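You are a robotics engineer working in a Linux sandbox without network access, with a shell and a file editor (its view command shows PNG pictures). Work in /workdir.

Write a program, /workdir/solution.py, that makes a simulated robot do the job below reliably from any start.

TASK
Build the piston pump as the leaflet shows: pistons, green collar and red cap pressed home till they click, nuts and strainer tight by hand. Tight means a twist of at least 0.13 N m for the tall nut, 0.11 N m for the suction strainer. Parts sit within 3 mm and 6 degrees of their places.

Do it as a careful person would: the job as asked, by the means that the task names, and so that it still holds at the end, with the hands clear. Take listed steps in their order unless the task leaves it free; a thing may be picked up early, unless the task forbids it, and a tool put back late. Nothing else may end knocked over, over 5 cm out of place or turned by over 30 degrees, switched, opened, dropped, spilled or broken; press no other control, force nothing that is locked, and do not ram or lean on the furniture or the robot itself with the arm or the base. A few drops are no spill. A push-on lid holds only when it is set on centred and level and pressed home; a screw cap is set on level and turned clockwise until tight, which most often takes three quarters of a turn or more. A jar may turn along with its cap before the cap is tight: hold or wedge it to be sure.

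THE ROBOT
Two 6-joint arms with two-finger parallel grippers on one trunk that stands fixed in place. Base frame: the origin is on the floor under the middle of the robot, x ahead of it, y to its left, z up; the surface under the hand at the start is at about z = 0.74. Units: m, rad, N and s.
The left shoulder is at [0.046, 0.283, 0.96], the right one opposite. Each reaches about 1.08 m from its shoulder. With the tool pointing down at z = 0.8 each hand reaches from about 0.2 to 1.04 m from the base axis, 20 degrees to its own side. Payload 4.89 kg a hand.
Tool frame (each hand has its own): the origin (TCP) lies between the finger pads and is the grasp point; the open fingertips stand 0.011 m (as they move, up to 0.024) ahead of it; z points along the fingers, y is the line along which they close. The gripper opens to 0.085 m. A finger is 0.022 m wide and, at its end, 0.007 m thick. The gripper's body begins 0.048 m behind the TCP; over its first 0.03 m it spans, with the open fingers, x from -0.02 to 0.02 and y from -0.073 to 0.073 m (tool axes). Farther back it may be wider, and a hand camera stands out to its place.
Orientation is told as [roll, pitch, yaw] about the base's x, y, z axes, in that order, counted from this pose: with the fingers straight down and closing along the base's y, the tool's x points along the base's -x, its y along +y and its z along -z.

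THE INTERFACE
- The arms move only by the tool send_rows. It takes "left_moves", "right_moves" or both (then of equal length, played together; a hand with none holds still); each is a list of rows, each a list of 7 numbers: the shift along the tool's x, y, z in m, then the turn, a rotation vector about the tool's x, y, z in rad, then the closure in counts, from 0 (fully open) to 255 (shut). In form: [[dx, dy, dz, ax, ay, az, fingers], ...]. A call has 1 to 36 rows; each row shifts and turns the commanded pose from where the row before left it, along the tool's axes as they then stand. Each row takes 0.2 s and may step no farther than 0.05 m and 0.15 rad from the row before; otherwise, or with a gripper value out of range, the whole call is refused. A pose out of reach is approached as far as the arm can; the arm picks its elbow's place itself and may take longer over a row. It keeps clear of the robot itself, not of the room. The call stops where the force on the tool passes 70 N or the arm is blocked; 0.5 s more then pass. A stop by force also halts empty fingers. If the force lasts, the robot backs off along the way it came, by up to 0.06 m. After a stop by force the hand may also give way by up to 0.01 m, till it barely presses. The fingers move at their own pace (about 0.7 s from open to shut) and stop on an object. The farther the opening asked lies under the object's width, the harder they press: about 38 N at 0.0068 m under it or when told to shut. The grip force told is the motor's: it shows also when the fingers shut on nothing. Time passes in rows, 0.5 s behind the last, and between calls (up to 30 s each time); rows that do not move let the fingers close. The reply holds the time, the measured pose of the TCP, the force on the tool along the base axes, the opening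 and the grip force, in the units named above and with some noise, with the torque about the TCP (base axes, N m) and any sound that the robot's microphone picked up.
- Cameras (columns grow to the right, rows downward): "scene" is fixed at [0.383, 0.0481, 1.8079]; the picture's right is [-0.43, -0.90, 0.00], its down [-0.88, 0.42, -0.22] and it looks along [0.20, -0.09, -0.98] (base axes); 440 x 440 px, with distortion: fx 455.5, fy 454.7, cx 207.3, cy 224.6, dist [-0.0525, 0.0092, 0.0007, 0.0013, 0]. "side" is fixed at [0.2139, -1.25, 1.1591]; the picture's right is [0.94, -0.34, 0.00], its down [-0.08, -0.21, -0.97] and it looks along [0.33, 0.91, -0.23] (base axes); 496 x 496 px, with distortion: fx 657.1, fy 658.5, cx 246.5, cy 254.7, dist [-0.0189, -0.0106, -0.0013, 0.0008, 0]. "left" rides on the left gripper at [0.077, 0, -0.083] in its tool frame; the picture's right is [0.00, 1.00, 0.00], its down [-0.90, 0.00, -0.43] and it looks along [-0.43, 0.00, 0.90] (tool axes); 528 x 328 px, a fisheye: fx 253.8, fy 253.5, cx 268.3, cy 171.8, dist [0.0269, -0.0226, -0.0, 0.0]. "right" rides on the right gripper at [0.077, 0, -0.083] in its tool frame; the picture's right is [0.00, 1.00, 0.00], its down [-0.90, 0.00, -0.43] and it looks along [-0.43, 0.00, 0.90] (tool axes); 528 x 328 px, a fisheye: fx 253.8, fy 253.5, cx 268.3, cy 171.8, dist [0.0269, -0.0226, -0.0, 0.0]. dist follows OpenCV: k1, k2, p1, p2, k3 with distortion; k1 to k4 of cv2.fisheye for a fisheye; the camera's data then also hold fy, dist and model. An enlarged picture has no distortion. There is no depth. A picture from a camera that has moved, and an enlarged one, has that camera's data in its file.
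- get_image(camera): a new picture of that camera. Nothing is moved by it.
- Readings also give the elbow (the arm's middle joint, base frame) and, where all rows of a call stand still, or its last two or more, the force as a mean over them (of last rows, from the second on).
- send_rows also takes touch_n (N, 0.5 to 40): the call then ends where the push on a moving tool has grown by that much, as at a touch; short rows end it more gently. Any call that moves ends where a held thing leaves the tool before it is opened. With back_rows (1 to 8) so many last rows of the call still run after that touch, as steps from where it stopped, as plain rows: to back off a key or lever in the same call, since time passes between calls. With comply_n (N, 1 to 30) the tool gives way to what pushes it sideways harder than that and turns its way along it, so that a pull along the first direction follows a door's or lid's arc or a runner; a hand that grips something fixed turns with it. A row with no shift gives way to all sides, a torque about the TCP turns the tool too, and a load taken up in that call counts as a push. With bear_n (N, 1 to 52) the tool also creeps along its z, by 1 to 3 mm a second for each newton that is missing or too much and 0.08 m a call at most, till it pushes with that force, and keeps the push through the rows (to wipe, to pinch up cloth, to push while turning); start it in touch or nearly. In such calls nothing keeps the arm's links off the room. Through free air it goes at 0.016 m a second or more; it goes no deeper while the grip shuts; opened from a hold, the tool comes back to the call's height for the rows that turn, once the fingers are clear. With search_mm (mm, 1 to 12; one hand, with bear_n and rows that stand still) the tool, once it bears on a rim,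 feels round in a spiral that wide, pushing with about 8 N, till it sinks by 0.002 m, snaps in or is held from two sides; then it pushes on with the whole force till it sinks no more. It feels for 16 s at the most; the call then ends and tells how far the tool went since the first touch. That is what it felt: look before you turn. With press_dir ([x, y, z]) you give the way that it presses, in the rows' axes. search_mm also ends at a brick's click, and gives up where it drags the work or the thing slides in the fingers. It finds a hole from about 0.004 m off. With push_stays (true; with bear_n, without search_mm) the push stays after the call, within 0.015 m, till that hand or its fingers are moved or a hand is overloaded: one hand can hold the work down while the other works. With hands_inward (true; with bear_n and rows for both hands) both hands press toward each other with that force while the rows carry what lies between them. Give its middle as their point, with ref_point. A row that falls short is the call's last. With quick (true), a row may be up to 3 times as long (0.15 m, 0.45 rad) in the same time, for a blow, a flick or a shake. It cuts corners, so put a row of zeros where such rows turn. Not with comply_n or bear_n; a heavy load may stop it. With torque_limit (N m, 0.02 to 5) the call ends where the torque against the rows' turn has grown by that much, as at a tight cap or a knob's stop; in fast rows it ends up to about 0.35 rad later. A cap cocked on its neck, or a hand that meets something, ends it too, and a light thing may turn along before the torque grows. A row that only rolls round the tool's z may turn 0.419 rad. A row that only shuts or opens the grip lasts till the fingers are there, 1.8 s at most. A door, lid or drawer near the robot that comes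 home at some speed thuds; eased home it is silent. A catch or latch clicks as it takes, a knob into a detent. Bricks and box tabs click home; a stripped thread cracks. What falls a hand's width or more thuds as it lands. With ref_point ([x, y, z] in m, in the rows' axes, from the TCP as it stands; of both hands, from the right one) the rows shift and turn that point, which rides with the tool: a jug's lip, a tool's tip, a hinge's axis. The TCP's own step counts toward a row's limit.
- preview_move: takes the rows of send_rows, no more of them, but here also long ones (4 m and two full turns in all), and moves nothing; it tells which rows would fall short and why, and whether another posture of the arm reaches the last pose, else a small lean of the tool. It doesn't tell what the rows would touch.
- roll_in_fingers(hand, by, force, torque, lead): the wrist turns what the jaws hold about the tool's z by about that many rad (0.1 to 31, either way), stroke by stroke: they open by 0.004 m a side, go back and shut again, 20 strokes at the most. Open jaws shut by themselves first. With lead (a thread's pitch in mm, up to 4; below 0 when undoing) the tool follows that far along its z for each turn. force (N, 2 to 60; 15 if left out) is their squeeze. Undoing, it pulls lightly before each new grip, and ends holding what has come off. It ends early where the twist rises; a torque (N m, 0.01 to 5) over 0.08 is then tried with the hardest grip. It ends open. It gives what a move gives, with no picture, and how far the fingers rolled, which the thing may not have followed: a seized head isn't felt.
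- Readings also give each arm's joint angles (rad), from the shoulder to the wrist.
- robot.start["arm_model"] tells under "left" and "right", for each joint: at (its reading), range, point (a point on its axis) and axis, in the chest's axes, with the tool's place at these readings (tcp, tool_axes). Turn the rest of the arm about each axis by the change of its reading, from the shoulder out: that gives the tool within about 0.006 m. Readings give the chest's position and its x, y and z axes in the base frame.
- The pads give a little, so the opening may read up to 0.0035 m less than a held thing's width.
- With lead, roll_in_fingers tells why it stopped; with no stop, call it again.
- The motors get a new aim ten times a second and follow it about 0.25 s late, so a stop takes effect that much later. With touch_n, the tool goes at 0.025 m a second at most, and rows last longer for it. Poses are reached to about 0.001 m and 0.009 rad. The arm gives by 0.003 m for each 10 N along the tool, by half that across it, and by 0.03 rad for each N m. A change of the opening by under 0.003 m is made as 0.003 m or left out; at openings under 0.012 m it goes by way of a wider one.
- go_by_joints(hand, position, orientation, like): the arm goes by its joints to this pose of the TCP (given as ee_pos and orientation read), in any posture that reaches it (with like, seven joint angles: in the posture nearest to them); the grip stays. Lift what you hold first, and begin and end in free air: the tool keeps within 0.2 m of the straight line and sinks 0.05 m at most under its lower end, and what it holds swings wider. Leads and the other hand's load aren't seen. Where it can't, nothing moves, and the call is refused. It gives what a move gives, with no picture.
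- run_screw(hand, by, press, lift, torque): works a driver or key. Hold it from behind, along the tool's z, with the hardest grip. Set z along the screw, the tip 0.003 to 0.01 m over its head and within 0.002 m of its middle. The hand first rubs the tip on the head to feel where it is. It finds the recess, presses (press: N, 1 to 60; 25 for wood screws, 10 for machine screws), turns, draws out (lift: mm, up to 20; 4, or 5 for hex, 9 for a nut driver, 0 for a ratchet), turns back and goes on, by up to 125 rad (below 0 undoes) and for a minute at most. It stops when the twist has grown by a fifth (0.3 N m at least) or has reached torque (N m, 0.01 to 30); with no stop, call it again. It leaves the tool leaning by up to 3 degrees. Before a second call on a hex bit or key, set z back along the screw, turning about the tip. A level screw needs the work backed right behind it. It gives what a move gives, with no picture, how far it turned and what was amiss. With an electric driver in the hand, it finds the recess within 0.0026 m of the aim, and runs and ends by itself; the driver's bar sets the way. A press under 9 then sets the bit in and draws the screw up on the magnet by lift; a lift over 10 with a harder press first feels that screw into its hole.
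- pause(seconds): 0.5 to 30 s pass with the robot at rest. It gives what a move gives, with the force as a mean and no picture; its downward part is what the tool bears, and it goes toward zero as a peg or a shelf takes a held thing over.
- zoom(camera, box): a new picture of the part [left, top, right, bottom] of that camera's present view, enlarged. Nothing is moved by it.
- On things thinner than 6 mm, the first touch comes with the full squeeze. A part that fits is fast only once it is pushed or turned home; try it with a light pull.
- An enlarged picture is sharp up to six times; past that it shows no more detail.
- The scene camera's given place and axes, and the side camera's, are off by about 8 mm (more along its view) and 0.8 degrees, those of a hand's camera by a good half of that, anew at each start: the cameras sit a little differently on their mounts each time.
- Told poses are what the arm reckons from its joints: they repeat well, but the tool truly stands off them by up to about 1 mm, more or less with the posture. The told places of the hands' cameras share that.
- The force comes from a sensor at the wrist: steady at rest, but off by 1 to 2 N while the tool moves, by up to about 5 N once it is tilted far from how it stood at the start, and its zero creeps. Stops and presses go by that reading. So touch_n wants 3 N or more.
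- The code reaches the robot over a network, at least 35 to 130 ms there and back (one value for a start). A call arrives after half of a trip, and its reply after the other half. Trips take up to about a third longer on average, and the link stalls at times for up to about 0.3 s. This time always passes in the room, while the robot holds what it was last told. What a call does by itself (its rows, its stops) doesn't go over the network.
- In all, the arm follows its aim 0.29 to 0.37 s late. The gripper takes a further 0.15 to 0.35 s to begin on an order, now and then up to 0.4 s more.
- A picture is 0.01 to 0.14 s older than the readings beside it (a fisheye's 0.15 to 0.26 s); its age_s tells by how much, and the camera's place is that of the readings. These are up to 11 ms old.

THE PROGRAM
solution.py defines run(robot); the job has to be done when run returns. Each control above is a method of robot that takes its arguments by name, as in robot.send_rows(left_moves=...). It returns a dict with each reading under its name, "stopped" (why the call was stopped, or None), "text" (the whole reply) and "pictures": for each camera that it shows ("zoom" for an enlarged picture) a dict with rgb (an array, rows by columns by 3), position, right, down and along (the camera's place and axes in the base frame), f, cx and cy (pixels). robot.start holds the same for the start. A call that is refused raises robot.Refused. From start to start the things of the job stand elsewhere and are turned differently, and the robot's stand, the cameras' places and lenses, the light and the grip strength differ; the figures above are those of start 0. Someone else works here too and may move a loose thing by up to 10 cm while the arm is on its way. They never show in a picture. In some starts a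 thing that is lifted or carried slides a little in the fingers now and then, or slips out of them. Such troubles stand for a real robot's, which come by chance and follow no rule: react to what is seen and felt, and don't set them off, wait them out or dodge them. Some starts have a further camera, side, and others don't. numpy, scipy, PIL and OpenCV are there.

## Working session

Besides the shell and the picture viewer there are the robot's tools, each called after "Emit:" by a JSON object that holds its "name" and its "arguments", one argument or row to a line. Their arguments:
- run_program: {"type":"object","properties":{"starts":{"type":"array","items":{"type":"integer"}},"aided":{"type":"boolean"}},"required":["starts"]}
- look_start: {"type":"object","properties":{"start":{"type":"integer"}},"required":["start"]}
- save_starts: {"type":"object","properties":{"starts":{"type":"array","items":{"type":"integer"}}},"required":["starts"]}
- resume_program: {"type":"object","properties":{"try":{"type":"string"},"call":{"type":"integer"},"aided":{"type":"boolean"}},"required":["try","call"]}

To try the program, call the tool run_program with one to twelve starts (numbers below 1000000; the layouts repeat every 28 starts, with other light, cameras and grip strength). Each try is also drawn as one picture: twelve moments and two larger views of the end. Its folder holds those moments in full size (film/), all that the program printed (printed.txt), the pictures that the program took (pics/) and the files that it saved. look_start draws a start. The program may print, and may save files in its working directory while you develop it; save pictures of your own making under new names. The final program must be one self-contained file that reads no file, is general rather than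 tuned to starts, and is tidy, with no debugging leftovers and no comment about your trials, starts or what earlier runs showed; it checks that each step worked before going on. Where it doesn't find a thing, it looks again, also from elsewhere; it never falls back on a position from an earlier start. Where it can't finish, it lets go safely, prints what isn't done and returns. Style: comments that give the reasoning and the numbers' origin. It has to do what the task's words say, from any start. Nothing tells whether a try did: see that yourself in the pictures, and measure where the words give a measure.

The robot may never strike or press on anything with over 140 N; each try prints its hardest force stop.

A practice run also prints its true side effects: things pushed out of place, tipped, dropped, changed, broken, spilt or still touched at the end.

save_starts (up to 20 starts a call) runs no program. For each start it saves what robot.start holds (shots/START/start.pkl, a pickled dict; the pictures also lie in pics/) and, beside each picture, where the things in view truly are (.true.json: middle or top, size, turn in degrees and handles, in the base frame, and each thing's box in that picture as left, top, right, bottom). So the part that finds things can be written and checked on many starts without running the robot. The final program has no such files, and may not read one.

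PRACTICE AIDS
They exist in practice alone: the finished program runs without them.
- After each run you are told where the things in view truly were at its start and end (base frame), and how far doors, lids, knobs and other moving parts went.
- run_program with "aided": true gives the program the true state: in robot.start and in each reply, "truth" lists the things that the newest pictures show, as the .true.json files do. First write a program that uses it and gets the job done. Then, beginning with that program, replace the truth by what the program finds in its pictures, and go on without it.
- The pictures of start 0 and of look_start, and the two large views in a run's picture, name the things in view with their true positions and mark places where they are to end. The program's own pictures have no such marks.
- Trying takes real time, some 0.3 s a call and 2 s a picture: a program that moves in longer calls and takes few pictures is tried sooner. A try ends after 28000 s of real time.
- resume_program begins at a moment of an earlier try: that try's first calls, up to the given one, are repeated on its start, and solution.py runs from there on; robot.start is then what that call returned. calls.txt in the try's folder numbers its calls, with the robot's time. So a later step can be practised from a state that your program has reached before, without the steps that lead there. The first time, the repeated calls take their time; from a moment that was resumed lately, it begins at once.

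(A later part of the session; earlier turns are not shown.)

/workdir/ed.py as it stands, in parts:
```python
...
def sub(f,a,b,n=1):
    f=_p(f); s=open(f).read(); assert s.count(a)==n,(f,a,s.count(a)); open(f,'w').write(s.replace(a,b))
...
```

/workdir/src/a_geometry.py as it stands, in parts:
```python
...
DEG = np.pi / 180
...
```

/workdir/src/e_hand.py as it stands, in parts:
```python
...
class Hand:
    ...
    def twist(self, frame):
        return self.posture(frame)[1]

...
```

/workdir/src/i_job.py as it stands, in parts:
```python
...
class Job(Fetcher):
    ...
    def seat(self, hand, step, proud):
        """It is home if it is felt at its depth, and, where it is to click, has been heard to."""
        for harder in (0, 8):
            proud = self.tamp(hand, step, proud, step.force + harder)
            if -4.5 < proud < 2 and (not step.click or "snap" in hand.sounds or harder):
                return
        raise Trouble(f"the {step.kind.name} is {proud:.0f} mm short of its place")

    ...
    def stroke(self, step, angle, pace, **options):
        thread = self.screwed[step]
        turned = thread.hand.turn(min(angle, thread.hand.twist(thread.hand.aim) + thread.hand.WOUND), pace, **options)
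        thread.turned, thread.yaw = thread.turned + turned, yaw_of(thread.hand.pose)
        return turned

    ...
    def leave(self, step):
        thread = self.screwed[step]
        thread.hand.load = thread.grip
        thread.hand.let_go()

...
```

```bash
cd /workdir && grep -E "^STRIP" runs/029_start5[68]/log.txt | sed "s/, '')/)/g" | cut -c1-700; n=$(grep -n "<tighten>" runs/029_start58/log.txt | head -1 | cut -d: -f1); sed -n "$((n-28)),$((n+2))p" runs/029_start58/log.txt | cut -c1-260
```

```text
runs/029_start56/log.txt:STRIP suction strainer [(0.1, 0.46, 33.1), (1.8, 0.51, 33.1), (3.0, 0.53, 33.1), (4.1, 0.66, 33.1), (5.2, 0.71, 33.1), (6.1, 0.78, 33.1), (7.4, 0.82, 33.1), (8.5, 0.85, 33.6), (10.2, 0.74, 33.6), (11.5, 0.71, 33.6), (12.9, 0.69, 33.6), (13.9, 0.66, 33.6), (15.3, 0.63, 33.6), (16.7, 0.61, 33.6), (17.8, 0.57, 33.6), (19.4, 0.58, 33.6), (20.5, 0.55, 33.6), (22.2, 0.42, 33.1), (23.2, 0.46, 33.1), (24.4, 0.5, 33.1), (25.5, 0.54, 33.1), (26.8, 0.66, 33.1), (27.6, 0.69, 33.1), (28.9, 0.78, 33.1), (30.0, 0.82, 33.1), (31.1, 0.86, 33.6)]
runs/029_start56/log.txt:STRIP tall nut [(0.9, 0.25, 17.3), (2.0, 0.25, 17.3), (3.2, 0.29, 17.3), (4.5, 0.29, 17.3), (5.9, 0.35, 17.3), (7.0, 0.32, 17.3), (8.4, 0.32, 17.3), (9.3, 0.34, 17.5), (10.9, 0.34, 17.5), (12.0, 0.37, 17.5), (13.1, 0.4, 17.5), (14.7, 0.39, 17.5), (15.7, 0.35, 18.0), (17.2, 0.34, 18.0), (18.2, 0.35, 18.0), (19.7, 0.37, 18.4), (20.7, 0.34, 18.4), (22.2, 0.37, 18.4), (23.2, 0.35, 18.4), (24.8, 0.32, 18.7), (25.8, 0.32, 18.7), (27.2, 0.36, 18.7), (28.5, 0.33, 18.7), (29.6, 0.33, 19.2), (30.9, 0.31, 19.2), (32.3, 0.3, 19.2)]
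runs/029_start58/log.txt:STRIP suction strainer [(0.6, 0.15, 33.6), (1.9, 0.16, 33.6), (3.1, 0.16, 33.6), (4.4, 0.18, 33.6), (5.6, 0.19, 33.6), (6.8, 0.2, 33.6), (8.2, 0.2, 33.6), (9.4, 0.2, 33.6), (10.6, 0.18, 33.6), (10.9, 0.71, 33.6), (12.5, 0.63, 33.6), (13.9, 0.61, 33.6), (14.9, 0.59, 33.6), (16.5, 0.56, 33.6), (17.6, 0.53, 33.6), (18.7, 0.5, 33.6), (20.5, 0.47, 33.6), (21.7, 0.44, 33.6), (22.9, 0.44, 33.6), (24.6, 0.35, 33.6), (25.4, 0.37, 33.1), (26.8, 0.4, 33.1), (28.0, 0.44, 33.1), (29.1, 0.5, 33.1), (30.1, 0.55, 33.1), (31.5, 0.66, 33.1)]
runs/029_start58/log.txt:STRIP tall nut [(0.9, 0.27, 17.3), (2.2, 0.21, 17.3), (3.4, 0.22, 17.3), (4.6, 0.2, 17.3), (5.8, 0.22, 17.5), (7.1, 0.32, 17.5), (8.3, 0.29, 17.5), (9.7, 0.31, 17.5), (10.8, 0.28, 17.5), (12.0, 0.36, 17.5), (13.3, 0.39, 17.5), (14.5, 0.34, 17.5), (15.7, 0.38, 17.5), (17.1, 0.35, 18.0), (18.2, 0.4, 18.0), (19.6, 0.36, 18.0), (20.9, 0.35, 18.4), (22.1, 0.33, 18.4), (23.7, 0.33, 18.4), (24.7, 0.29, 18.4), (26.1, 0.3, 18.7), (27.2, 0.26, 18.7), (28.7, 0.32, 18.7), (29.8, 0.24, 18.7), (31.2, 0.29, 19.2), (32.4, 0.27, 19.2)]
639  right=13 torque_limit=0.15 c=213 | t1224 at[ -53.3  -11.2  120.2 -146.4    0.1    0.1] err[0.5 0.2 0.9] F[-0.3 -1.  -0.5] Tq[0.07 0.09 0.01] w16.8 f18.1 || 
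640  right=17 c=213 | t1230 at[-53.5 -11.9 118.7 153.6   0.    0. ] err[ 0.3 -0.5  0.6] F[-2.7 -0.8 -0.2] Tq[ 0.04  0.06 -0.01] w16.8 f17.7 || 
641  right=13 torque_limit=0.15 c=213 | t1234 at[ -53.8  -11.4  117.4 -146.4   -0.1    0.2] err[ 0.   0.  -0.7] F[-2.6 -0.6 -0.5] Tq[0.11 0.17 0.02] w17.3 f17.8 || 
642  right=17 c=213 | t1239 at[-53.6 -11.8 117.8 153.8   0.2   0. ] err[ 0.2 -0.4  1. ] F[ 0.7 -3.7 -0.1] Tq[0.04 0.07 0.03] w17.3 f17.9 || 
643  right=13 torque_limit=0.15 c=213 | t1242 at[ -53.4  -11.5  116.4 -146.4   -0.1   -0.1] err[ 0.4 -0.1 -0.4] F[-3.  -1.3 -0.8] Tq[0.1  0.07 0.04] w17.3 f17.4 || 
644  right=17 c=213 | t1248 at[-53.4 -12.  115.9 153.8  -0.1   0. ] err[ 0.4 -0.6  0.3] F[ 1.2 -3.3  0. ] Tq[-0.02  0.12  0.04] w16.8 f17.7 || 
645  right=5 torque_limit=0.15 c=213 | t1250 at[-54.2 -12.1 115.8  55.1   0.3  -0. ] err[-0.4 -0.7  0.2] F[-1.6 -3.6 -0.6] Tq[-0.05  0.23  0.1 ] w17.3 f17.0 || 
646  right=1 c=183 | t1253 at[-54.4 -12.1 114.8  55.4  -0.4  -0.1] err[-0.6 -0.7 -0.8] F[ 1.  -0.7 -0.4] Tq[0.1  0.1  0.01] w24.4 f0.0 || 
647  right=1 c=183 | t1254 at[-53.7 -12.  129.2  55.4  -0.2  -0.1] err[ 0.1 -0.6 -0.7] F[ 1.  -0.7 -1. ] Tq[0.11 0.11 0.02] w24.4 f0.1 || 
648  right=1 c=177 | t1255 at[-53.6 -12.  129.1  55.4  -0.2  -0.1] err[ 0.1  0.  -0.1] F[ 1.  -0.6 -1.3] Tq[0.12 0.11 0.02] w24.4 f0.0 || 
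649  right=13 c=177 | t1258 at[-53.3 -11.3 130.5 115.1   0.   -0.1] err[0.5 0.1 1. ] F[ 0.8 -0.6 -0.3] Tq[0.08 0.1  0.04] w24.4 f0.1 || 
650  right=5 touch_n=5.0 c=177 | t1260 at[-54.1 -11.2 114.8 115.1   0.   -0.1] err[-0.3  0.2 -0.3] F[ 0.7 -0.2 -0.3] Tq[0.04 0.06 0.02] w24.4 f0.0 || 
651  right=1 c=255 | t1261 at[-53.9 -11.5 114.8 115.1   0.    0. ] err[-0.1 -0.1 -0.3] F[ 0.4 -0.5 -0.2] Tq[0.05 0.14 0.03] w16.8 f30.6 || 
652  right=1 c=255 | t1262 at[-53.9 -11.5 114.7 114.    0.    0. ] err[-0.1 -0.1 -0.4] F[ 0.6 -0.6  0.2] Tq[0.09 0.1  0.09] w16.8 f31.2 || 
653  right=1 c=255 | t1263 at[-53.9 -11.5 114.7 112.4   0.    0. ] err[-0.1 -0.1 -0.4] F[ 1.3 -0.3  0.1] Tq[0.1  0.1  0.09] w16.8 f30.5 || 
654  right=1 c=255 | t1264 at[-53.9 -11.5 114.7 111.4   0.1   0. ] err[-0.1 -0.1 -0.4] F[ 1.7 -0.1 -0.2] Tq[0.08 0.06 0.11] w16.8 f31.0 || 
655  right=1 c=255 | t1265 at[-53.9 -11.5 114.7 110.1   0.1   0. ] err[-0.1 -0.1 -0.4] F[ 1.1 -0.4 -0.3] Tq[0.07 0.11 0.09] w16.8 f30.7 || 
656  right=1 c=255 | t1266 at[-53.9 -11.5 114.7 108.8   0.1   0. ] err[-0.1 -0.1 -0.4] F[ 1.8 -0.1 -0.3] Tq[0.03 0.07 0.08] w16.8 f31.0 || 
657  right=36 torque_limit=0.1 c=255 | t1272 at[-53.8 -11.4 114.7  84.    0.1   0.1] err[ 0.   0.  -0.4] F[ 0.4  0.  -0.5] Tq[ 0.04  0.06 -0.07] w17.3 f30.8 || stopped in row 15 (right hand): the torque grew by the amount asked; the commanded pose is now the m
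658  right=1 c=255 | t1273 at[-53.8 -11.4 114.7  83.4   0.2   0.1] err[0. 0. 0.] F[ 1.  -0.4 -0.3] Tq[0.07 0.12 0.14] w17.3 f31.5 || 
659  right=1 c=255 | t1274 at[-53.8 -11.4 114.7  82.1   0.2   0.1] err[0. 0. 0.] F[ 1.2 -0.8 -0.7] Tq[0.04 0.03 0.18] w17.3 f30.9 || 
660  right=1 c=255 | t1275 at[-53.8 -11.4 114.7  81.    0.2   0.1] err[0. 0. 0.] F[ 1.  -0.7 -0.6] Tq[ 0.04 -0.01  0.17] w17.3 f30.6 || 
661  right=1 c=255 | t1276 at[-53.8 -11.4 114.6  79.7   0.2   0.1] err[ 0.   0.  -0.1] F[ 0.8 -0.2 -0.1] Tq[-0.01  0.16  0.2 ] w17.3 f31.0 || 
662  right=1 c=255 | t1277 at[-53.8 -11.4 114.6  78.5   0.2   0.1] err[ 0.   0.  -0.1] F[ 1.2 -1.  -0.3] Tq[0.09 0.02 0.21] w17.3 f31.1 || 
663  right=1 c=255 | t1278 at[-53.8 -11.4 114.6  77.1   0.2   0.1] err[ 0.   0.  -0.1] F[ 0.9 -0.2 -0.2] Tq[0.05 0.13 0.21] w17.3 f30.8 || 
664  right=1 c=255 | t1279 at[-53.8 -11.4 114.6  75.8   0.2   0.1] err[ 0.   0.  -0.1] F[ 0.  -0.3  0. ] Tq[0.04 0.07 0.23] w17.3 f30.7 || 
665  right=1 c=183 | t1280 at[-53.8 -11.4 114.6  75.8   0.3   0.1] err[ 0.   0.  -0.1] F[ 1.  -0.5 -0.5] Tq[0.08 0.11 0.02] w24.4 f0.1 || 
666  right=1 c=183 | t1282 at[-54.  -11.3 129.2  75.8   0.3  -0. ] err[-0.2  0.1  0.1] F[ 0.5 -0.2 -1.2] Tq[0.05 0.05 0.  ] w24.4 f0.0 || 
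   <tighten> (np.float64(0.69), np.float64(38.19))
667  right=1 c=177 | t1282 at[-53.9 -11.3 129.1  75.8   0.3   0.1] err[ 0.1  0.  -0.1] F[ 0.5 -0.3 -1.1] Tq[0.07 0.04 0.  ] w24.4 f0.1 || 
668  right=8 c=177 | t1285 at[ 27.4 -47.8 129.3 108.1  -0.4   0.1] err[-0.1 -0.2 -0.4] F[ 0.4 -0.5 -0.2] Tq[0.1  0.02 0.03] w24.4 f0.0 || 
```

```bash
cd /workdir && for r in runs/029_start56 runs/029_start58; do ls $r; tail -30 $r/printed.txt | cut -c1-300; done; ls runs/022_start22; grep -n "checkpoint" runs/029_start58/log.txt | tail -8
```

```text
calls.txt
film
film.png
fits
leaflet.jpg
log.txt
pics
printed.txt
solution.py
state00.pkl
state01.pkl
state02.pkl
state03.pkl
state04.pkl
state05.pkl
state06.pkl
state07.pkl
state08.pkl
state09.pkl
state10.pkl
state11.pkl
state12.pkl
state13.pkl
state14.pkl
state15.pkl
state16.pkl
state17.pkl
state18.pkl
state19.pkl
BUILT
The pump is built.
fitted 19 calls 842 real 2693
calls.txt
film
film.png
fits
leaflet.jpg
log.txt
pics
printed.txt
solution.py
state00.pkl
state01.pkl
state02.pkl
state03.pkl
state04.pkl
state05.pkl
state06.pkl
state07.pkl
state08.pkl
state09.pkl
state10.pkl
state11.pkl
state12.pkl
state13.pkl
state14.pkl
state15.pkl
state16.pkl
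state17.pkl
state18.pkl
state19.pkl
Attempt 1: the tall nut is no longer where it was.
BUILT
The pump is built.
fitted 19 calls 883 real 2739
calls.txt
film
film.png
fits
log.txt
pics
printed.txt
solution.py
state00.pkl
state01.pkl
state02.pkl
state03.pkl
state04.pkl
state05.pkl
state06.pkl
state07.pkl
state08.pkl
state09.pkl
state10.pkl
state11.pkl
state12.pkl
state13.pkl
state14.pkl
state15.pkl
state16.pkl
state17.pkl
state18.pkl
state19.pkl
542:==== checkpoint 12 call 412 real 940s
580:==== checkpoint 13 call 440 real 989s
619:==== checkpoint 14 call 469 real 1069s
669:==== checkpoint 15 call 509 real 1356s
722:==== checkpoint 16 call 552 real 1626s
938:==== checkpoint 17 call 734 real 2343s
978:==== checkpoint 18 call 764 real 2398s
1035:==== checkpoint 19 call 810 real 2539s
```

```bash
cd /workdir && cat ed.py && python3 - <<'EOF'
from ed import sub
sub('i_job','''    STROKE = 300 * DEG                           # five flats of a nut, and within the wrist's range
''','''    STROKE = 300 * DEG                           # five flats of a nut, and within the wrist's range
    SEATED = 0.3                                 # N m: more than a part takes while it still turns
''')
sub('i_job','''        """Turns the part with the hardest grip till the wrist reads its twist. Returns how far it went."""''',
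'''        """Turns the part with the hardest grip till it stops at its seat. Returns how far it went.
        Over the last 30 degrees the twist builds up to about 0.2 N m; at the seat it jumps."""''')
sub('i_job','''            # The seat takes 0.06 N m a degree, so it is neared slowly and then tried in steps of a degree or so.
            for _ in range(8):
                self.stroke(step, 0.022, 1)
                if hand.torque - slack > step.torque:
                    self.leave(step)
                    return thread.turned - before
                if hand.torque - slack < 0.07 and thread.turned - before > 0.1:
                    break
''','''            for _ in range(20):                  # in small steps, since the reading is steady only at rest
                self.stroke(step, 2 * DEG, 1)
                # A nut that stands still may pry a weak grip open first. The sensor is good to 0.04 N m.
                pried = hand.opening > thread.grip.width + 1.2
                if hand.torque - slack > (step.torque + 0.08 if pried else self.SEATED):
                    self.leave(step)
                    return thread.turned - before
                if hand.torque - slack < 0.1 and thread.turned - before > 0.1:
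                    break
''')
sub('f_plan','''    # The twists are those asked for, with room for the 0.04 N m by which the wrist's sensor may be off.
''','')
sub('f_plan','torque=0.2, run=39','torque=0.13, run=39')
sub('f_plan','torque=0.17, run=20','torque=0.11, run=20')
sub('f_plan','torque: it is screwed on instead, to this twist;','torque: it is screwed on instead, to this twist at least;')
EOF
cat build.py; sed -n 120,170p wrap.py; cat x_drop.py x_p.py
```

```text
def _p(f): return f if f.startswith('/') else '/workdir/src/'+f+('' if f.endswith('.py') else '.py')
def sub(f,a,b,n=1):
    f=_p(f); s=open(f).read(); assert s.count(a)==n,(f,a,s.count(a)); open(f,'w').write(s.replace(a,b))
def between(f,a,b,new):
    f=_p(f); s=open(f).read(); i=s.index(a); j=s.index(b,i+1); open(f,'w').write(s[:i]+new+s[j:])
#!/usr/bin/env python3
"""build.py final | build.py STOP [run_dir checkpoint] [+extra.py]"""
import sys,glob,pickle,base64,zlib
src=''.join(open(f).read() for f in sorted(glob.glob('/workdir/src/[a-z]_*.py')))
args=[a for a in sys.argv[1:] if not a.startswith('+')]; extra=''.join(open(a[1:]).read() for a in sys.argv[1:] if a.startswith('+'))
if args[0]!='final':
    state=None
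    if len(args)>1:
        raw=open(f'/workdir/runs/{args[1]}/state{int(args[2]):02d}.pkl','rb').read()
        state=base64.b64encode(zlib.compress(raw)).decode()
        print('resume',args[1],'call',pickle.loads(raw)['n'])
    stub=pickle.load(open('/workdir/shots/0/start.pkl','rb')); stub['pictures']={k:{**v,'rgb':v['rgb']*0} for k,v in stub['pictures'].items() if k in('left','right')}
    src+=f'\nSTUB={base64.b64encode(zlib.compress(pickle.dumps(stub))).decode() if state else None!r}\n'
    src+=f'\nSTOP={int(args[0])}\nSTATE={state!r}\n'+open('/workdir/wrap.py').read()+extra
compile(src,'solution.py','exec'); open('/workdir/solution.py','w').write(src)
    def g(j,*a,**k):
        r=f(j,*a,**k); log(f'   <{name}>',show(r,*a)); return r
    setattr(cls,name,g)
_trace(Job,'tamp',lambda r,h,s,*a:(s.kind.name,round(r,1),h.sounds)); _trace(Job,'insert',lambda r,h,s:(s.kind.name,round(r,1)))
_trace(Job,'tighten',lambda r,s:(round(r,2),round(_JOB[0].screwed[s].turned,2))); _trace(Job,'start_thread'); _trace(Job,'on_its_guide')
_trace(Job,'measure',lambda r,h:six(inverse(h.load.frame))); _trace(Job,'grasp',lambda r,h,t,g:(t.kind.name,six(inverse(h.load.frame))))
_trace(Job,'plan',lambda r,t,s:(t.kind.name,r[0] and r[0].side,r[1] and six(t.frame@r[1].frame)[3:],None if r[2] is None else six(inverse(_JOB[0].housing)@r[2])))
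_trace(Job,'survey',lambda r,sp,k,*a:(np.round(sp),[(t.kind.name,round(t.quality,2),np.round(t.middle-origin(_JOB[0].housing)),round(tilt_of(t.frame)/DEG)) for t in _JOB[0].loose if t.kind in k] if len(k)<5 else ''))

_slid=slid
def slid(view,kind,held):
    r=_slid(view,kind,held); H=view.hand_pose
    k=scan(view,kind.shape,[H@held],grid(1.2,.6)@H[:3,:3].T,.7)
    log(f'   held@{view.n} {kind.name} kept {k[0][0] if k else -1:.2f}','' if r is None else f'SLID {six(r)} from {six(held)} score {agreement(view,kind.shape,H@r)[0]:.2f}')
    im=view.rgb.astype(np.uint8)[...,::-1].copy()
    for f,c in ((H@held,(0,0,255)),)+(((H@r,(0,255,0)),) if r is not None else ()):
        for u in view.project(apply(f,kind.shape.seen(f,view)[0])): cv2.circle(im,(int(u[0]*16),int(u[1]*16)),14,c,-1,cv2.LINE_AA,4)
    cv2.imwrite(f'fits/{view.n:04d}.jpg',im)
    return r
import warnings; warnings.filterwarnings('ignore',message='Gimbal')

_fl=find_leaflet
def find_leaflet(view,near):
    r=_fl(view,near); im=view.rgb.astype(np.uint8)[...,::-1].copy()
    if r is not None:
        log('   leaflet score',scan(view,CARD,[r],grid(5,5),5)[0][0])
        for u in view.project(apply(r,CARD.points)): cv2.circle(im,(int(u[0]),int(u[1])),1,(0,0,255),-1)
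    cv2.imwrite('leaflet.jpg',im); return r

def _drop(j,hand,rng,target=None):
    g=hand.load; here=origin(hand.aim); H=origin(j.housing)
    if target is None:
        top=shifted(hand.aim,UP*(H[2]+rng.uniform(115,140)-here[2])); hand.move(top)
        way=(H-here)*[1,1,0]; d=length(way); way=way/d*np.clip(d-130,0,220)
        goal=hand.within_reach(shifted(top,way)@pose(pitch=rng.uniform(-28,28)*DEG*(tilt_of(top)<.1)))
        rows=hand.rows_to(goal,45,eased=True); hand.load=None; hand.finger_rows(g.width+14)
        for r in rows[max(len(rows)//2-1,0):]: r[6]=hand.closure
        hand.send(rows+[hand.row()]*3)
    else:
        j.travel(hand,pose(H+target,yaw_of(hand.aim),rng.uniform(-20,20)*DEG)); hand.load=None; hand.open_to(g.width+14); hand.send([hand.row()]*3)
    hand.open_to(0); hand.load=g; hand.clear=None
    log('#### DROPPED',g.kind.name,np.round(origin(hand.pose)-H)); raise Trouble('test drop')
def _build(j):
    j.calibrate(); j.take_stock(); st={}; rng=np.random.default_rng(int(j.housing[0,3]*10)+SEED)
    for s in leaflet(): st.setdefault(s.kind,s)
    known=Bench.known; hide=[]
    def kn(j,k):
        r=known(j,k)
        return [t for t in r if not t.rack and all(length(t.middle-p)>9 for p in hide)] if hide and sys._getframe(1).f_code.co_name=='fetch' else r
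    Bench.known=kn
    for name in ORDER:
        kind=NAMED[name]; step=st[kind]; done=[]; hide.clear(); t0=time.time()
        def action():
            hand=j.fetch(step)
            if not done:
                done.append(1); hide.extend([t.middle for t in known(j,kind)]+[np.zeros(3)]); _drop(j,hand,rng)
            log('#### READY',name,round(time.time()-t0),'s'); j.clear_hand()
        try: j.persist(action,lambda:j.recover(step))
        except (Trouble,Hopeless) as t: print('#### FAILED',name,t); j.clear_hand()
        except Exception: log(traceback.format_exc()); print('#### CRASH',name); j.clear_hand()
Job.build=_build
import sys

SEED=0; ORDER=['pump element','red cap','suction strainer','camshaft','tall nut','transfer tube','green collar','pump element','cam bearing','sprung piston']
```

```bash
cd /workdir && cat src/a_geometry.py src/b_parts.py
```

```text
"""Builds the piston pump in the order of its leaflet.

Each hand camera is first calibrated on the pump's housing. Every part is then found by fitting a
model of its edges to enlarged pictures, picked, measured again between the fingers, put in its place
by feel, and checked there before the next one is fetched.

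Lengths are in mm and angles in rad, except at the robot's interface. A pose is a 4 x 4 matrix in the
base frame. The parts' dimensions were measured from pictures taken from several sides.
"""
from itertools import islice, product

import cv2
import numpy as np
from scipy.optimize import least_squares
from scipy.spatial import cKDTree
from scipy.spatial.transform import Rotation

DEG = np.pi / 180
UP = np.array([0., 0., 1.])


# ---------------------------------------------------------------------------------------- poses

def pose(at=(0, 0, 0), yaw=0., pitch=0., roll=0.):
    matrix = np.eye(4)
    matrix[:3, :3] = Rotation.from_euler("xyz", [roll, pitch, yaw]).as_matrix()
    matrix[:3, 3] = at
    return matrix


def nudge(six):
    """The pose of a small shift (first three numbers) and turn (last three, a rotation vector)."""
    matrix = np.eye(4)
    matrix[:3, :3] = cv2.Rodrigues(np.asarray(six[3:], float))[0]
    matrix[:3, 3] = six[:3]
    return matrix


def inverse(frame):
    return np.linalg.inv(frame)


def apply(frame, points):
    return np.asarray(points, float) @ frame[:3, :3].T + frame[:3, 3]


def origin(frame):
    return frame[:3, 3].copy()


def shifted(frame, by):
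    return pose(by) @ frame


def yaw_of(frame):
    return np.arctan2(frame[1, 0], frame[0, 0])


def tilt_of(frame):
    return np.arccos(np.clip(frame[2, 2], -1, 1))


def wrap(angle, period=2 * np.pi):
    return (angle + period / 2) % period - period / 2


def polar(radius, angle, z=0.):
    return np.array([radius * np.cos(angle), radius * np.sin(angle), z])


def length(vector):
    return float(np.linalg.norm(vector))


def span(reach, step):
    """Evenly spaced values from -reach to reach, with 0 among them."""
    count = int(round(reach / step))
    return np.arange(-count, count + 1) * step


def grid(reach, step, axes=((1, 0, 0), (0, 1, 0))):
    """Shifts that fill a disc in the plane of two axes."""
    a, b = (v.ravel() for v in np.meshgrid(span(reach, step), span(reach, step)))
    return (np.c_[a, b] @ np.asarray(axes, float))[np.hypot(a, b) <= reach + step / 2]


# --------------------------------------------------------------------------------------- shapes

class Shape:
    """What a camera can see of a thing: its edges, and the solids that may hide them."""
    SKIN = 0.3                                   # solids are this much thinner than their edges
    RAY = np.geomspace(0.7, 130, 30)             # where a line of sight is tested for solids

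    def __init__(self, spacing=2.):
        self.spacing = spacing
        self.points, self.tangents = np.zeros((0, 3)), np.zeros((0, 3))
        self.walls, self.solids = [], []

    def _add(self, points, tangents):
        self.points = np.vstack([self.points, points])
        self.tangents = np.vstack([self.tangents, tangents])
        return self

    def _segment(self, a, b):
        a, b = np.asarray(a, float), np.asarray(b, float)
        count = max(2, int(length(b - a) / self.spacing))
        share = (np.arange(count)[:, None] + 0.5) / count
        return a + (b - a) * share, np.tile((b - a) / length(b - a), (count, 1))

    def line(self, a, b):
        return self._add(*self._segment(a, b))

    def circle(self, radius, z, at=(0, 0), frame=np.eye(4), flutes=0, depth=0.):
        a = np.linspace(0, 2 * np.pi, max(14, int(2 * np.pi * radius / self.spacing)), endpoint=False)
        points, ahead = (np.c_[at[0] + r * np.cos(b), at[1] + r * np.sin(b), np.full(len(a), z)]
                         for b in (a, a + 1e-4) for r in [radius * (1 - depth * np.sin(flutes * b / 2) ** 2)])
        tangents = (ahead - points) / np.linalg.norm(ahead - points, axis=1)[:, None]
        return self._add(apply(frame, points), tangents @ frame[:3, :3].T)

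    def arcs(self, *circles):
        """The upper parts of circles (radius, z) round a thing that lies with its x down."""
        for radius, z in circles:
            angles = np.pi + span(0.8, self.spacing / radius)
            self._add([polar(radius, angle, z) for angle in angles], [polar(1, angle + np.pi / 2) for angle in angles])
        return self

    def flanks(self, *stretches):
        """Outlines (radius, from z, to z) round the z axis."""
        self.walls += [(np.zeros(2), *stretch) for stretch in stretches]
        return self

    def polygon(self, corners, z, rounding=0.):
        """The sides of a polygon, without their ends where the corners are rounded."""
        corners = np.c_[corners, np.full(len(corners), z)]
        for a, b in zip(corners, np.roll(corners, -1, axis=0)):
            trim = (b - a) / length(b - a) * rounding
            self.line(a + trim, b - trim)
        return self

    def drum(self, profile, at=(0, 0), bore=0., outline=True):
        """A turned solid; the profile is a list of (radius, z), rising."""
        radii, heights = np.array(profile, float).T

        def inside(p):
            r = np.hypot(p[..., 0] - at[0], p[..., 1] - at[1])
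            return ((p[..., 2] > heights[0] + self.SKIN) & (p[..., 2] < heights[-1] - self.SKIN)
                    & (r < np.interp(p[..., 2], heights, radii) - self.SKIN) & (r >= bore + self.SKIN * (bore > 0)))
        self.solids.append(inside)
        if outline:
            self.walls += [(np.array(at, float), r0, z0 + 0.5, z1 - 0.5)
                           for (r0, z0), (r1, z1) in zip(profile, profile[1:]) if r0 == r1 and z1 - z0 > 3]
        return self

    def prism(self, corners, z0, z1):
        """A convex upright solid; the corners run anticlockwise."""
        corners = np.asarray(corners, float)
        sides = np.roll(corners, -1, axis=0) - corners
        normals = np.c_[sides[:, 1], -sides[:, 0]] / np.linalg.norm(sides, axis=1)[:, None]
        limits = (normals * corners).sum(axis=1) - self.SKIN
        self.solids.append(lambda p: (p[..., 2] > z0 + self.SKIN) & (p[..., 2] < z1 - self.SKIN)
                           & (p[..., :2] @ normals.T < limits).all(axis=-1))
        return self

    def contains(self, points):
        return sum([inside(points) for inside in self.solids], np.zeros(points.shape[:-1])) > 0

    def seen(self, frame, view, others=()):
        """The edges that the view can show when the thing stands at frame: points and tangents in the
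        thing's own axes. others lists the (shape, pose) of things that may be in the way."""
        eye = apply(inverse(frame), view.eye)
        parts = [(self.points, self.tangents)]
        for at, radius, z0, z1 in self.walls:
            dx, dy = eye[:2] - at
            if np.hypot(dx, dy) > 2 * radius:
                half = np.arccos(radius / np.hypot(dx, dy))
                for angle in np.arctan2(dy, dx) + np.array([-half, half]):
                    parts.append(self._segment(polar(radius, angle, z0) + [*at, 0], polar(radius, angle, z1) + [*at, 0]))
        points, tangents = (np.vstack(column) for column in zip(*parts))
        sight = (eye - points) / np.linalg.norm(eye - points, axis=1)[:, None]
        rays = points[:, None] + sight[:, None] * self.RAY[:, None]
        hidden = self.contains(rays).any(axis=1) | (np.abs((sight * tangents).sum(axis=1)) > 0.97)
        for shape, where in [*others, *view.fingers]:
            hidden |= shape.contains(apply(inverse(where) @ frame, rays)).any(axis=1)
        shown = ~hidden & view.holds(apply(frame, points))
        return points[shown], tangents[shown]


def rectangle(x0, x1, y0, y1):
    return [(x0, y0), (x1, y0), (x1, y1), (x0, y1)]


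def hexagon(across_flats, at=(0, 0)):
    return [polar(across_flats / np.sqrt(3), k * 60 * DEG)[:2] + at for k in range(6)]


def tip_depth(opening):
    """How far the fingertips stand ahead of the TCP: they swing on 57.5 mm links whose pivots lie
    5.7 mm outside the pads of the shut gripper; 11 mm when open, 24.5 mm at the most."""
    return np.sqrt(57.5 ** 2 - (opening / 2 - 5.7) ** 2) - 33.0


def finger_shape(opening):
    """The fingers in the hand's axes (x ahead, z up): pads, their backs, and the links above them."""
    shape, tip = Shape(), -tip_depth(opening)
    for side in (-1, 1):
        for half_width, inner, outer, z0, z1 in ((11.8, -0.4, 8.5, tip - 0.8, tip + 40), (9, 0, 15, tip + 8, tip + 45),
                                                 (21, -1.5, 45, tip + 36, 90)):
            y0, y1 = sorted([side * (opening / 2 + inner), side * (opening / 2 + outer)])
            shape.prism(rectangle(-half_width, half_width, y0, y1), z0, z1)
    return shape


# --------------------------------------------------------------- the fixtures, and the pump's plan
# The housing's axes: origin on the bench under its middle, x towards the element of the leaflet's step 4.

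DECK = 34.                                       # the housing's top, over the bench
SEAT = 27.                                       # the floor of the main bearing's seat
STUD_CIRCLE, STUD_TOP = 55., 99.
STUD_ANGLES = np.array([60, -60, 192]) * DEG     # uneven, so that the ring fits one way only
ELEMENT_ANGLES = np.array([0, 120, -120]) * DEG
DOWEL_CIRCLE, DOWEL_SPACING = 59.5, 17.


def housing_shape():
    shape = Shape(spacing=4.)
    shape.polygon(rectangle(-91, 91, -91, 91), 7.3, rounding=12).prism(rectangle(-91, 91, -91, 91), 0, 7.3)
    shape.prism(rectangle(-72, 72, -72, 72), 7, 15.2)
    for x, y in rectangle(-62, 62, -62, 62):
        shape.circle(4.1, 15.2, (x, y))
    shape.circle(70, DECK).drum([(71, 15), (71, DECK - 1), (70, DECK)], bore=21.2, outline=False)
    shape.circle(22.15, DECK).circle(11.15, SEAT - 0.7)
    for angle in STUD_ANGLES:
        at = polar(STUD_CIRCLE, angle)[:2]
        shape.drum([(4.87, DECK + 8), (4.87, STUD_TOP - 18), (5, STUD_TOP)], at).circle(4.2, STUD_TOP, at)
    for angle in ELEMENT_ANGLES:
        for side in (-1, 1):
            at = apply(pose(yaw=angle), [DOWEL_CIRCLE, side * DOWEL_SPACING / 2, 0])[:2]
            shape.drum([(2.96, DECK + 2), (2.96, DECK + 15)], at).circle(2, DECK + 16, at)
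    return shape


HOUSING = housing_shape()

# The leaflet is an A3 card that leans back by 30 degrees. Its axes: origin in the middle of its foot, x to the rear.
CARD_HALF, CARD_TOP, CARD_LEAN = 210., 257., np.tan(30 * DEG)
CARD = Shape(8.).line((0, -CARD_HALF, 0), (0, CARD_HALF, 0))
for _y in (-CARD_HALF, CARD_HALF):
    CARD.line((0, _y, 0), (120 * CARD_LEAN, _y, 120))


# ------------------------------------------------------------------------------ the loose parts
# A part's axes: origin in the middle of its foot, z up as it sits in the pump.

def loop(radius, z, count=12):
    return np.array([polar(radius, k * 2 * np.pi / count, z) for k in range(count)])


def crest(*stretches):
    """Points along the upper side of a part that lies with its x down; each stretch is (radius, from z, to z)."""
    return np.array([polar(radius, np.pi + angle, z) for radius, z0, z1 in stretches
                     for angle in span(0.3, 0.3) for z in np.linspace(z0, z1, 6)])


def lying(height, dip=0., roll=0., period=2 * np.pi):
    """The rest of a part on its side, x down: its foot's middle so high, its top lower by so many degrees."""
    return pose((0, 0, height), pitch=(90 + dip) * DEG) @ pose(yaw=roll * DEG), period


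def upside_down(height, period=0.):
    return pose((0, 0, height), pitch=np.pi), period


class Look:
    """What a part shows from above: edges, and patches, the (points, colours) that tell it from things of a
    like outline. Where flanks mirror the mat, only the share clarity of the usual edges shows."""

    def __init__(self, shape, patches, clarity=1.):
        self.shape, self.patches, self.clarity = shape, patches, clarity


class Kind:
    """A sort of part. period is the turn after which it looks the same (0 if it is round), reversible whether
    its ends are alike; paint lists its patches when it stands, side is its Look when it does not. rests lists
    the (pose, period) in which it may have been laid out, falls those it takes only by mishap; from the first
    rest it is ready to be fitted."""

    def __init__(self, name, count, radius, height, shape, paint, period=0., reversible=False, side=None, rests=(), falls=(), clarity=1.):
        self.name, self.count, self.radius, self.height = name, count, radius, height
        self.shape, self.period, self.reversible = shape, period, reversible
        self.top = Look(shape, paint, clarity)
        self.side = side or self.top
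        self.rests, self.falls = [(np.eye(4), period)] * bool(paint) + list(rests), list(falls)
        self.middle = np.array([0, 0, height / 2])
        self.colours = " ".join(colours for _, colours in self.top.patches[:1] + self.side.patches[:1])

    def look(self, frame):
        return self.side if tilt_of(frame) > 60 * DEG else self.top

    def quarter_turns(self, frame):
        """How many it takes from this attitude to the first rest."""
        tilt = min(tilt_of(frame), np.pi - tilt_of(frame)) if self.reversible else tilt_of(frame)
        return abs(tilt - tilt_of(self.rests[0][0])) / (90 * DEG)


def element_shape():
    """x points away from the pump's middle: the port is near the inner face, which has the bore."""
    shape = Shape().prism(rectangle(-15.9, 15.9, -15, 15), 0, 25.2).prism(rectangle(-15.1, 15.1, -14.2, 14.2), 0, 26)
    shape.polygon(rectangle(-15.9, 15.9, -15, 15), 25.2, rounding=2.5)
    shape.polygon(rectangle(-15.1, 15.1, -14.2, 14.2), 26, rounding=2.5)
    shape.spacing = 1.
    shape.circle(6.2, 26, PORT).circle(5.2, 0, frame=pose(BORE, pitch=90 * DEG))
    for side in (-1, 1):
        shape.circle(3.6, 26, (DOWELS_AT, side * DOWEL_SPACING / 2)).circle(3.25, 25.6, (DOWELS_AT, side * DOWEL_SPACING / 2))
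    return shape


def element_side():
    shape = element_shape()
    for side in (-1, 1):
        shape.circle(4.25, 0, (DOWELS_AT, side * DOWEL_SPACING / 2)).circle(3.25, 1, (DOWELS_AT, side * DOWEL_SPACING / 2))
    shape.spacing = 2.
    shape.polygon(rectangle(-15.9, 15.9, -15, 15), 0.8, rounding=2.5).polygon(rectangle(-15.1, 15.1, -14.2, 14.2), 0, rounding=2.5)
    for x, y in rectangle(-15.65, 15.65, -14.75, 14.75):
        shape.line((x, y, 1), (x, y, 25))
    return Look(shape, [(loop(8, 13), "grey dark")], 0.9)


def camshaft_shape():
    """x points to the cam's high side."""
    cam = (THROW, 0)
    shape = Shape(1.5).drum([(10, 0), (10, 22)], outline=False).drum([(15.5, 22), (15.5, 24)], cam).circle(15.5, 24, cam)
    shape.drum([(12.4, 24), (12.4, 36.8), (11.2, 38)], cam).circle(11.2, 38, cam).circle(12.4, 36.8, cam)
    return shape.drum([(7, 38), (7, 62.8), (5.8, 64)]).circle(5.8, 64).circle(7, 62.8)


def camshaft_side():
    shape = camshaft_shape().drum([(10, 1), (10, 22)]).circle(10, 1.2).circle(15.5, 22, (THROW, 0)).circle(7, 41.5).circle(7, 42.6)
    return Look(shape, [(loop(4, z), "grey dark") for z in (11, 31, 53)], 0.7)


def camshaft_fall(roll):
    """It rests on the shaft's end and on the flange, whose rim lies off the axis as the cam does."""
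    rim = 15.5 + THROW * np.cos(roll * DEG)
    dip = np.arctan((rim - 7) / 39)
    return lying(rim * np.cos(dip) + 24 * np.sin(dip), dip / DEG, roll)


def ring_shape():
    """x points to the brass nipple."""
    shape = Shape(4.).drum([(66, 0), (66, 12)], bore=27, outline=False).circle(65.6, 12).circle(27.2, 12)
    shape.spacing = 1.2                          # the small features alone tell how it is turned
    for angle in STUD_ANGLES:
        shape.circle(5.6, 12, polar(STUD_CIRCLE, angle))
    shape.drum([(5.9, 12), (5.9, 20), (4.7, NIPPLE[2])], NIPPLE[:2]).circle(4.7, NIPPLE[2], NIPPLE).circle(11, 12, NIPPLE)
    shape.drum([(10.5, 12), (10.5, 16.6), (6, 16.7), (6, 28), (4.8, OUTLET[2])], OUTLET[:2], outline=False)
    return shape.circle(4.8, OUTLET[2], OUTLET)


def nut_shape():
    shape = Shape(1.).prism(hexagon(16.9), 0, 10.7).drum([(8.5, 0), (8.5, 10.7), (7.65, 12)], bore=5.5, outline=False)
    return shape.polygon(hexagon(15.3), 12, 1).polygon(hexagon(16.9), 10.7, 1).circle(5.8, 12).circle(5.35, 11)


def nut_side():
    shape = nut_shape().polygon(hexagon(16.9), 1.3, 1)
    for x, y in hexagon(16.9):
        shape.line((x, y, 2), (x, y, 10))
    return Look(shape, [(apply(pose(yaw=-30 * DEG), crest((8.45, 2.5, 9.5))), "grey dark")], 0.7)


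def piston_shape():
    """z runs from the head's face to the tip of the stem, of whose 8 mm only the middle 6.8 shine."""
    shape = Shape(0.8).drum([(7, 0), (7, 2.7), (6.3, 2.8), (6.3, 12), (3.4, 12.1), (3.4, 26)], outline=False).circle(7, 0)
    return shape.arcs((7, 2.7), (6.5, 4), (6.5, 6.5), (6.5, 9), (6.5, 11.3), (4, 25.3)).flanks((3.4, 14, 24.5), (6.4, 1, 11))


def tube_shape():
    shape = Shape(1.).drum([(4, 0), (5, 1), (5, 8), (7.5, 8.01), (7.5, 22), (5, 22.01), (5, 29), (4, 30)])
    for radius, z in ((4, 0), (5, 3.2), (5, 4.8), (7.5, 8)):      # end, O-ring and shoulder; both ends are alike
        shape.circle(radius, z).circle(radius, 30 - z)
    return shape


def cap_shape():
    shape = Shape(0.8).circle(6.2, 0)            # the hole alone tells that it is upside down
    shape.spacing = 1.5
    return shape.drum([(10, 0), (10, 14), (9, 15)]).circle(10, 14).circle(10, 0)


def strainer_shape():
    """A fluted foot with the hole, the mesh, and the lid."""
    shape = Shape(0.8).circle(6.5, 0)
    shape.spacing = 2.
    shape.drum([(16.7, 0), (16.7, 12), (16.3, 12.1), (16.3, 33.8), (17, 33.9), (17, 36.8), (16.2, 37.5)])
    return shape.circle(17, 36.8).circle(17, 33.9).circle(16.3, 12).circle(16.7, 0)


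def tray_shape():
    """Its three pegs stand along the side at -x."""
    shape = Shape(3.).polygon(rectangle(-75, 75, -73, 73), TRAY_TOP, rounding=3).prism(rectangle(-75, 75, -73, 73), 0, TRAY_TOP)
    for y in (-48, 0, 48):
        shape.circle(7.5, PEG_SHOULDER, (-52, y)).circle(4.2, PEG_TOP, (-52, y)).circle(5.2, TRAY_TOP, (48, y))
    return shape.circle(10.3, TRAY_TOP, (-4, 42))


def bearing_shape(radius, height, edges):
    shape = Shape().drum([(radius, 0), (radius, height - 0.7), (edges[0], height)], bore=edges[-1], outline=False)
    for edge in edges:
        shape.circle(edge, height)
    return shape


PORT, BORE, DOWELS_AT = np.array([-6.9, 0, 26]), np.array([-15.9, 0, 14]), 8.6      # on an element
THROW = 2.                                       # the cam's middle lies this far off the shaft's
NIPPLE, OUTLET = np.array([47, 0, 21.1]), np.array([-27.8, 38.1, 29.1])      # their tops, on the ring
TRAY_TOP, PEG_SHOULDER, PEG_TOP, RACK_TOP = 16., 24., 30., 27.7
RACK_SLOTS = [pose((-20.2, y, 16.8), pitch=87 * DEG) for y in (-46, 0, 46)]  # the pistons droop by 3 degrees

MAIN_BEARING = Kind("main bearing", 1, 21, 12, bearing_shape(21, 12, (20.2, 17.9, 12.3, 10)),
                    [(loop(15, 12), "dark"), (loop(19.1, 12), "grey")], reversible=True)
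CAM_BEARING = Kind("cam bearing", 1, 19, 14, bearing_shape(19, 14, (18.5, 17.1, 13.8, 12.5)), [(loop(15.4, 14), "orange")], reversible=True)
ELEMENT = Kind("pump element", 3, 21, 26, element_shape(), [(loop(11.5, 26)[[0, 3, 4, 8, 9]], "grey")], 2 * np.pi, side=element_side(),
               falls=[upside_down(26, 2 * np.pi), *[lying(15 if roll % 180 else 15.9, roll=roll) for roll in range(0, 360, 90)]])
CAMSHAFT = Kind("camshaft", 1, 17.5, 64, camshaft_shape(), [(loop(3, 64), "grey")], 2 * np.pi, side=camshaft_side(),
                falls=[camshaft_fall(roll) for roll in range(0, 360, 45)])
COLLAR = Kind("green collar", 1, 17, 8,
              Shape(1.1).drum([(16.5, 0), (16.5, 8)], bore=7, outline=False)
              .circle(16.5, 8, flutes=20, depth=0.03).circle(7.3, 7.2, flutes=20, depth=0.03), [(loop(12, 8), "green")], 18 * DEG, True)
TUBE = Kind("transfer tube", 3, 7.5, 30, tube_shape(), [(loop(2, 30, 6), "brass")], reversible=True, rests=[lying(7.5, period=np.pi)],
            side=Look(tube_shape(), [(crest(stretch), "brass") for stretch in ((7.5, 9, 21), (5, 1, 7), (5, 23, 29))], 0.65))
RING = Kind("collector ring", 1, 66, 29, ring_shape(), [(loop(32, 12), "grey")], 2 * np.pi)
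NUT = Kind("tall nut", 3, 10, 12, nut_shape(), [(loop(6.8, 12), "grey")], 60 * DEG, True, nut_side(), falls=[lying(8.45, roll=30)],
           rests=[(pose((0, 0, PEG_SHOULDER - TRAY_TOP)), 60 * DEG)]
           + [(pose((0, 0, 5), pitch=35 * DEG) @ pose(yaw=turn), 2 * np.pi) for turn in (0, 30 * DEG)])
CAP = Kind("red cap", 1, 10, 15, cap_shape(), [(loop(5, 15), "red")], falls=[lying(10), upside_down(15)],
           side=Look(cap_shape().circle(10, 12.5).circle(9, 15.7), [(loop(4, 7.5), "red")], 0.8))
STRAINER = Kind("suction strainer", 1, 17, 37.5, strainer_shape(), [(loop(10, 37.5), "dark")], falls=[lying(16.7), upside_down(37.5)],
                side=Look(strainer_shape(), [(loop(10, 19), "dark grey"), (loop(5, 5), "dark")], 0.8), clarity=0.88)
PISTON = Kind("sprung piston", 3, 7, 26, piston_shape(), [], rests=[lying(7, 1)],
              side=Look(piston_shape(), [(crest((6.3, 4, 11)), "brass"), (crest((4, 16, 24)), "grey dark")], 0.65))
BAR = rectangle(-8, 8, -68.2, 68.2)              # the rack's x runs into its holes
RACK = Kind("piston rack", 1, 70, RACK_TOP, Shape(3.).prism(BAR, 0, RACK_TOP).polygon(BAR, RACK_TOP),
            [(np.array([(0, y, RACK_TOP) for y in span(60, 10)]), "blue")], np.pi)
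TRAY = Kind("nuts' tray", 1, 75, TRAY_TOP, tray_shape(), [(loop(35, TRAY_TOP), "blue")], 2 * np.pi)
KINDS = [TRAY, RACK, MAIN_BEARING, ELEMENT, PISTON, CAMSHAFT, CAM_BEARING, COLLAR, TUBE, RING, NUT, CAP, STRAINER]
```

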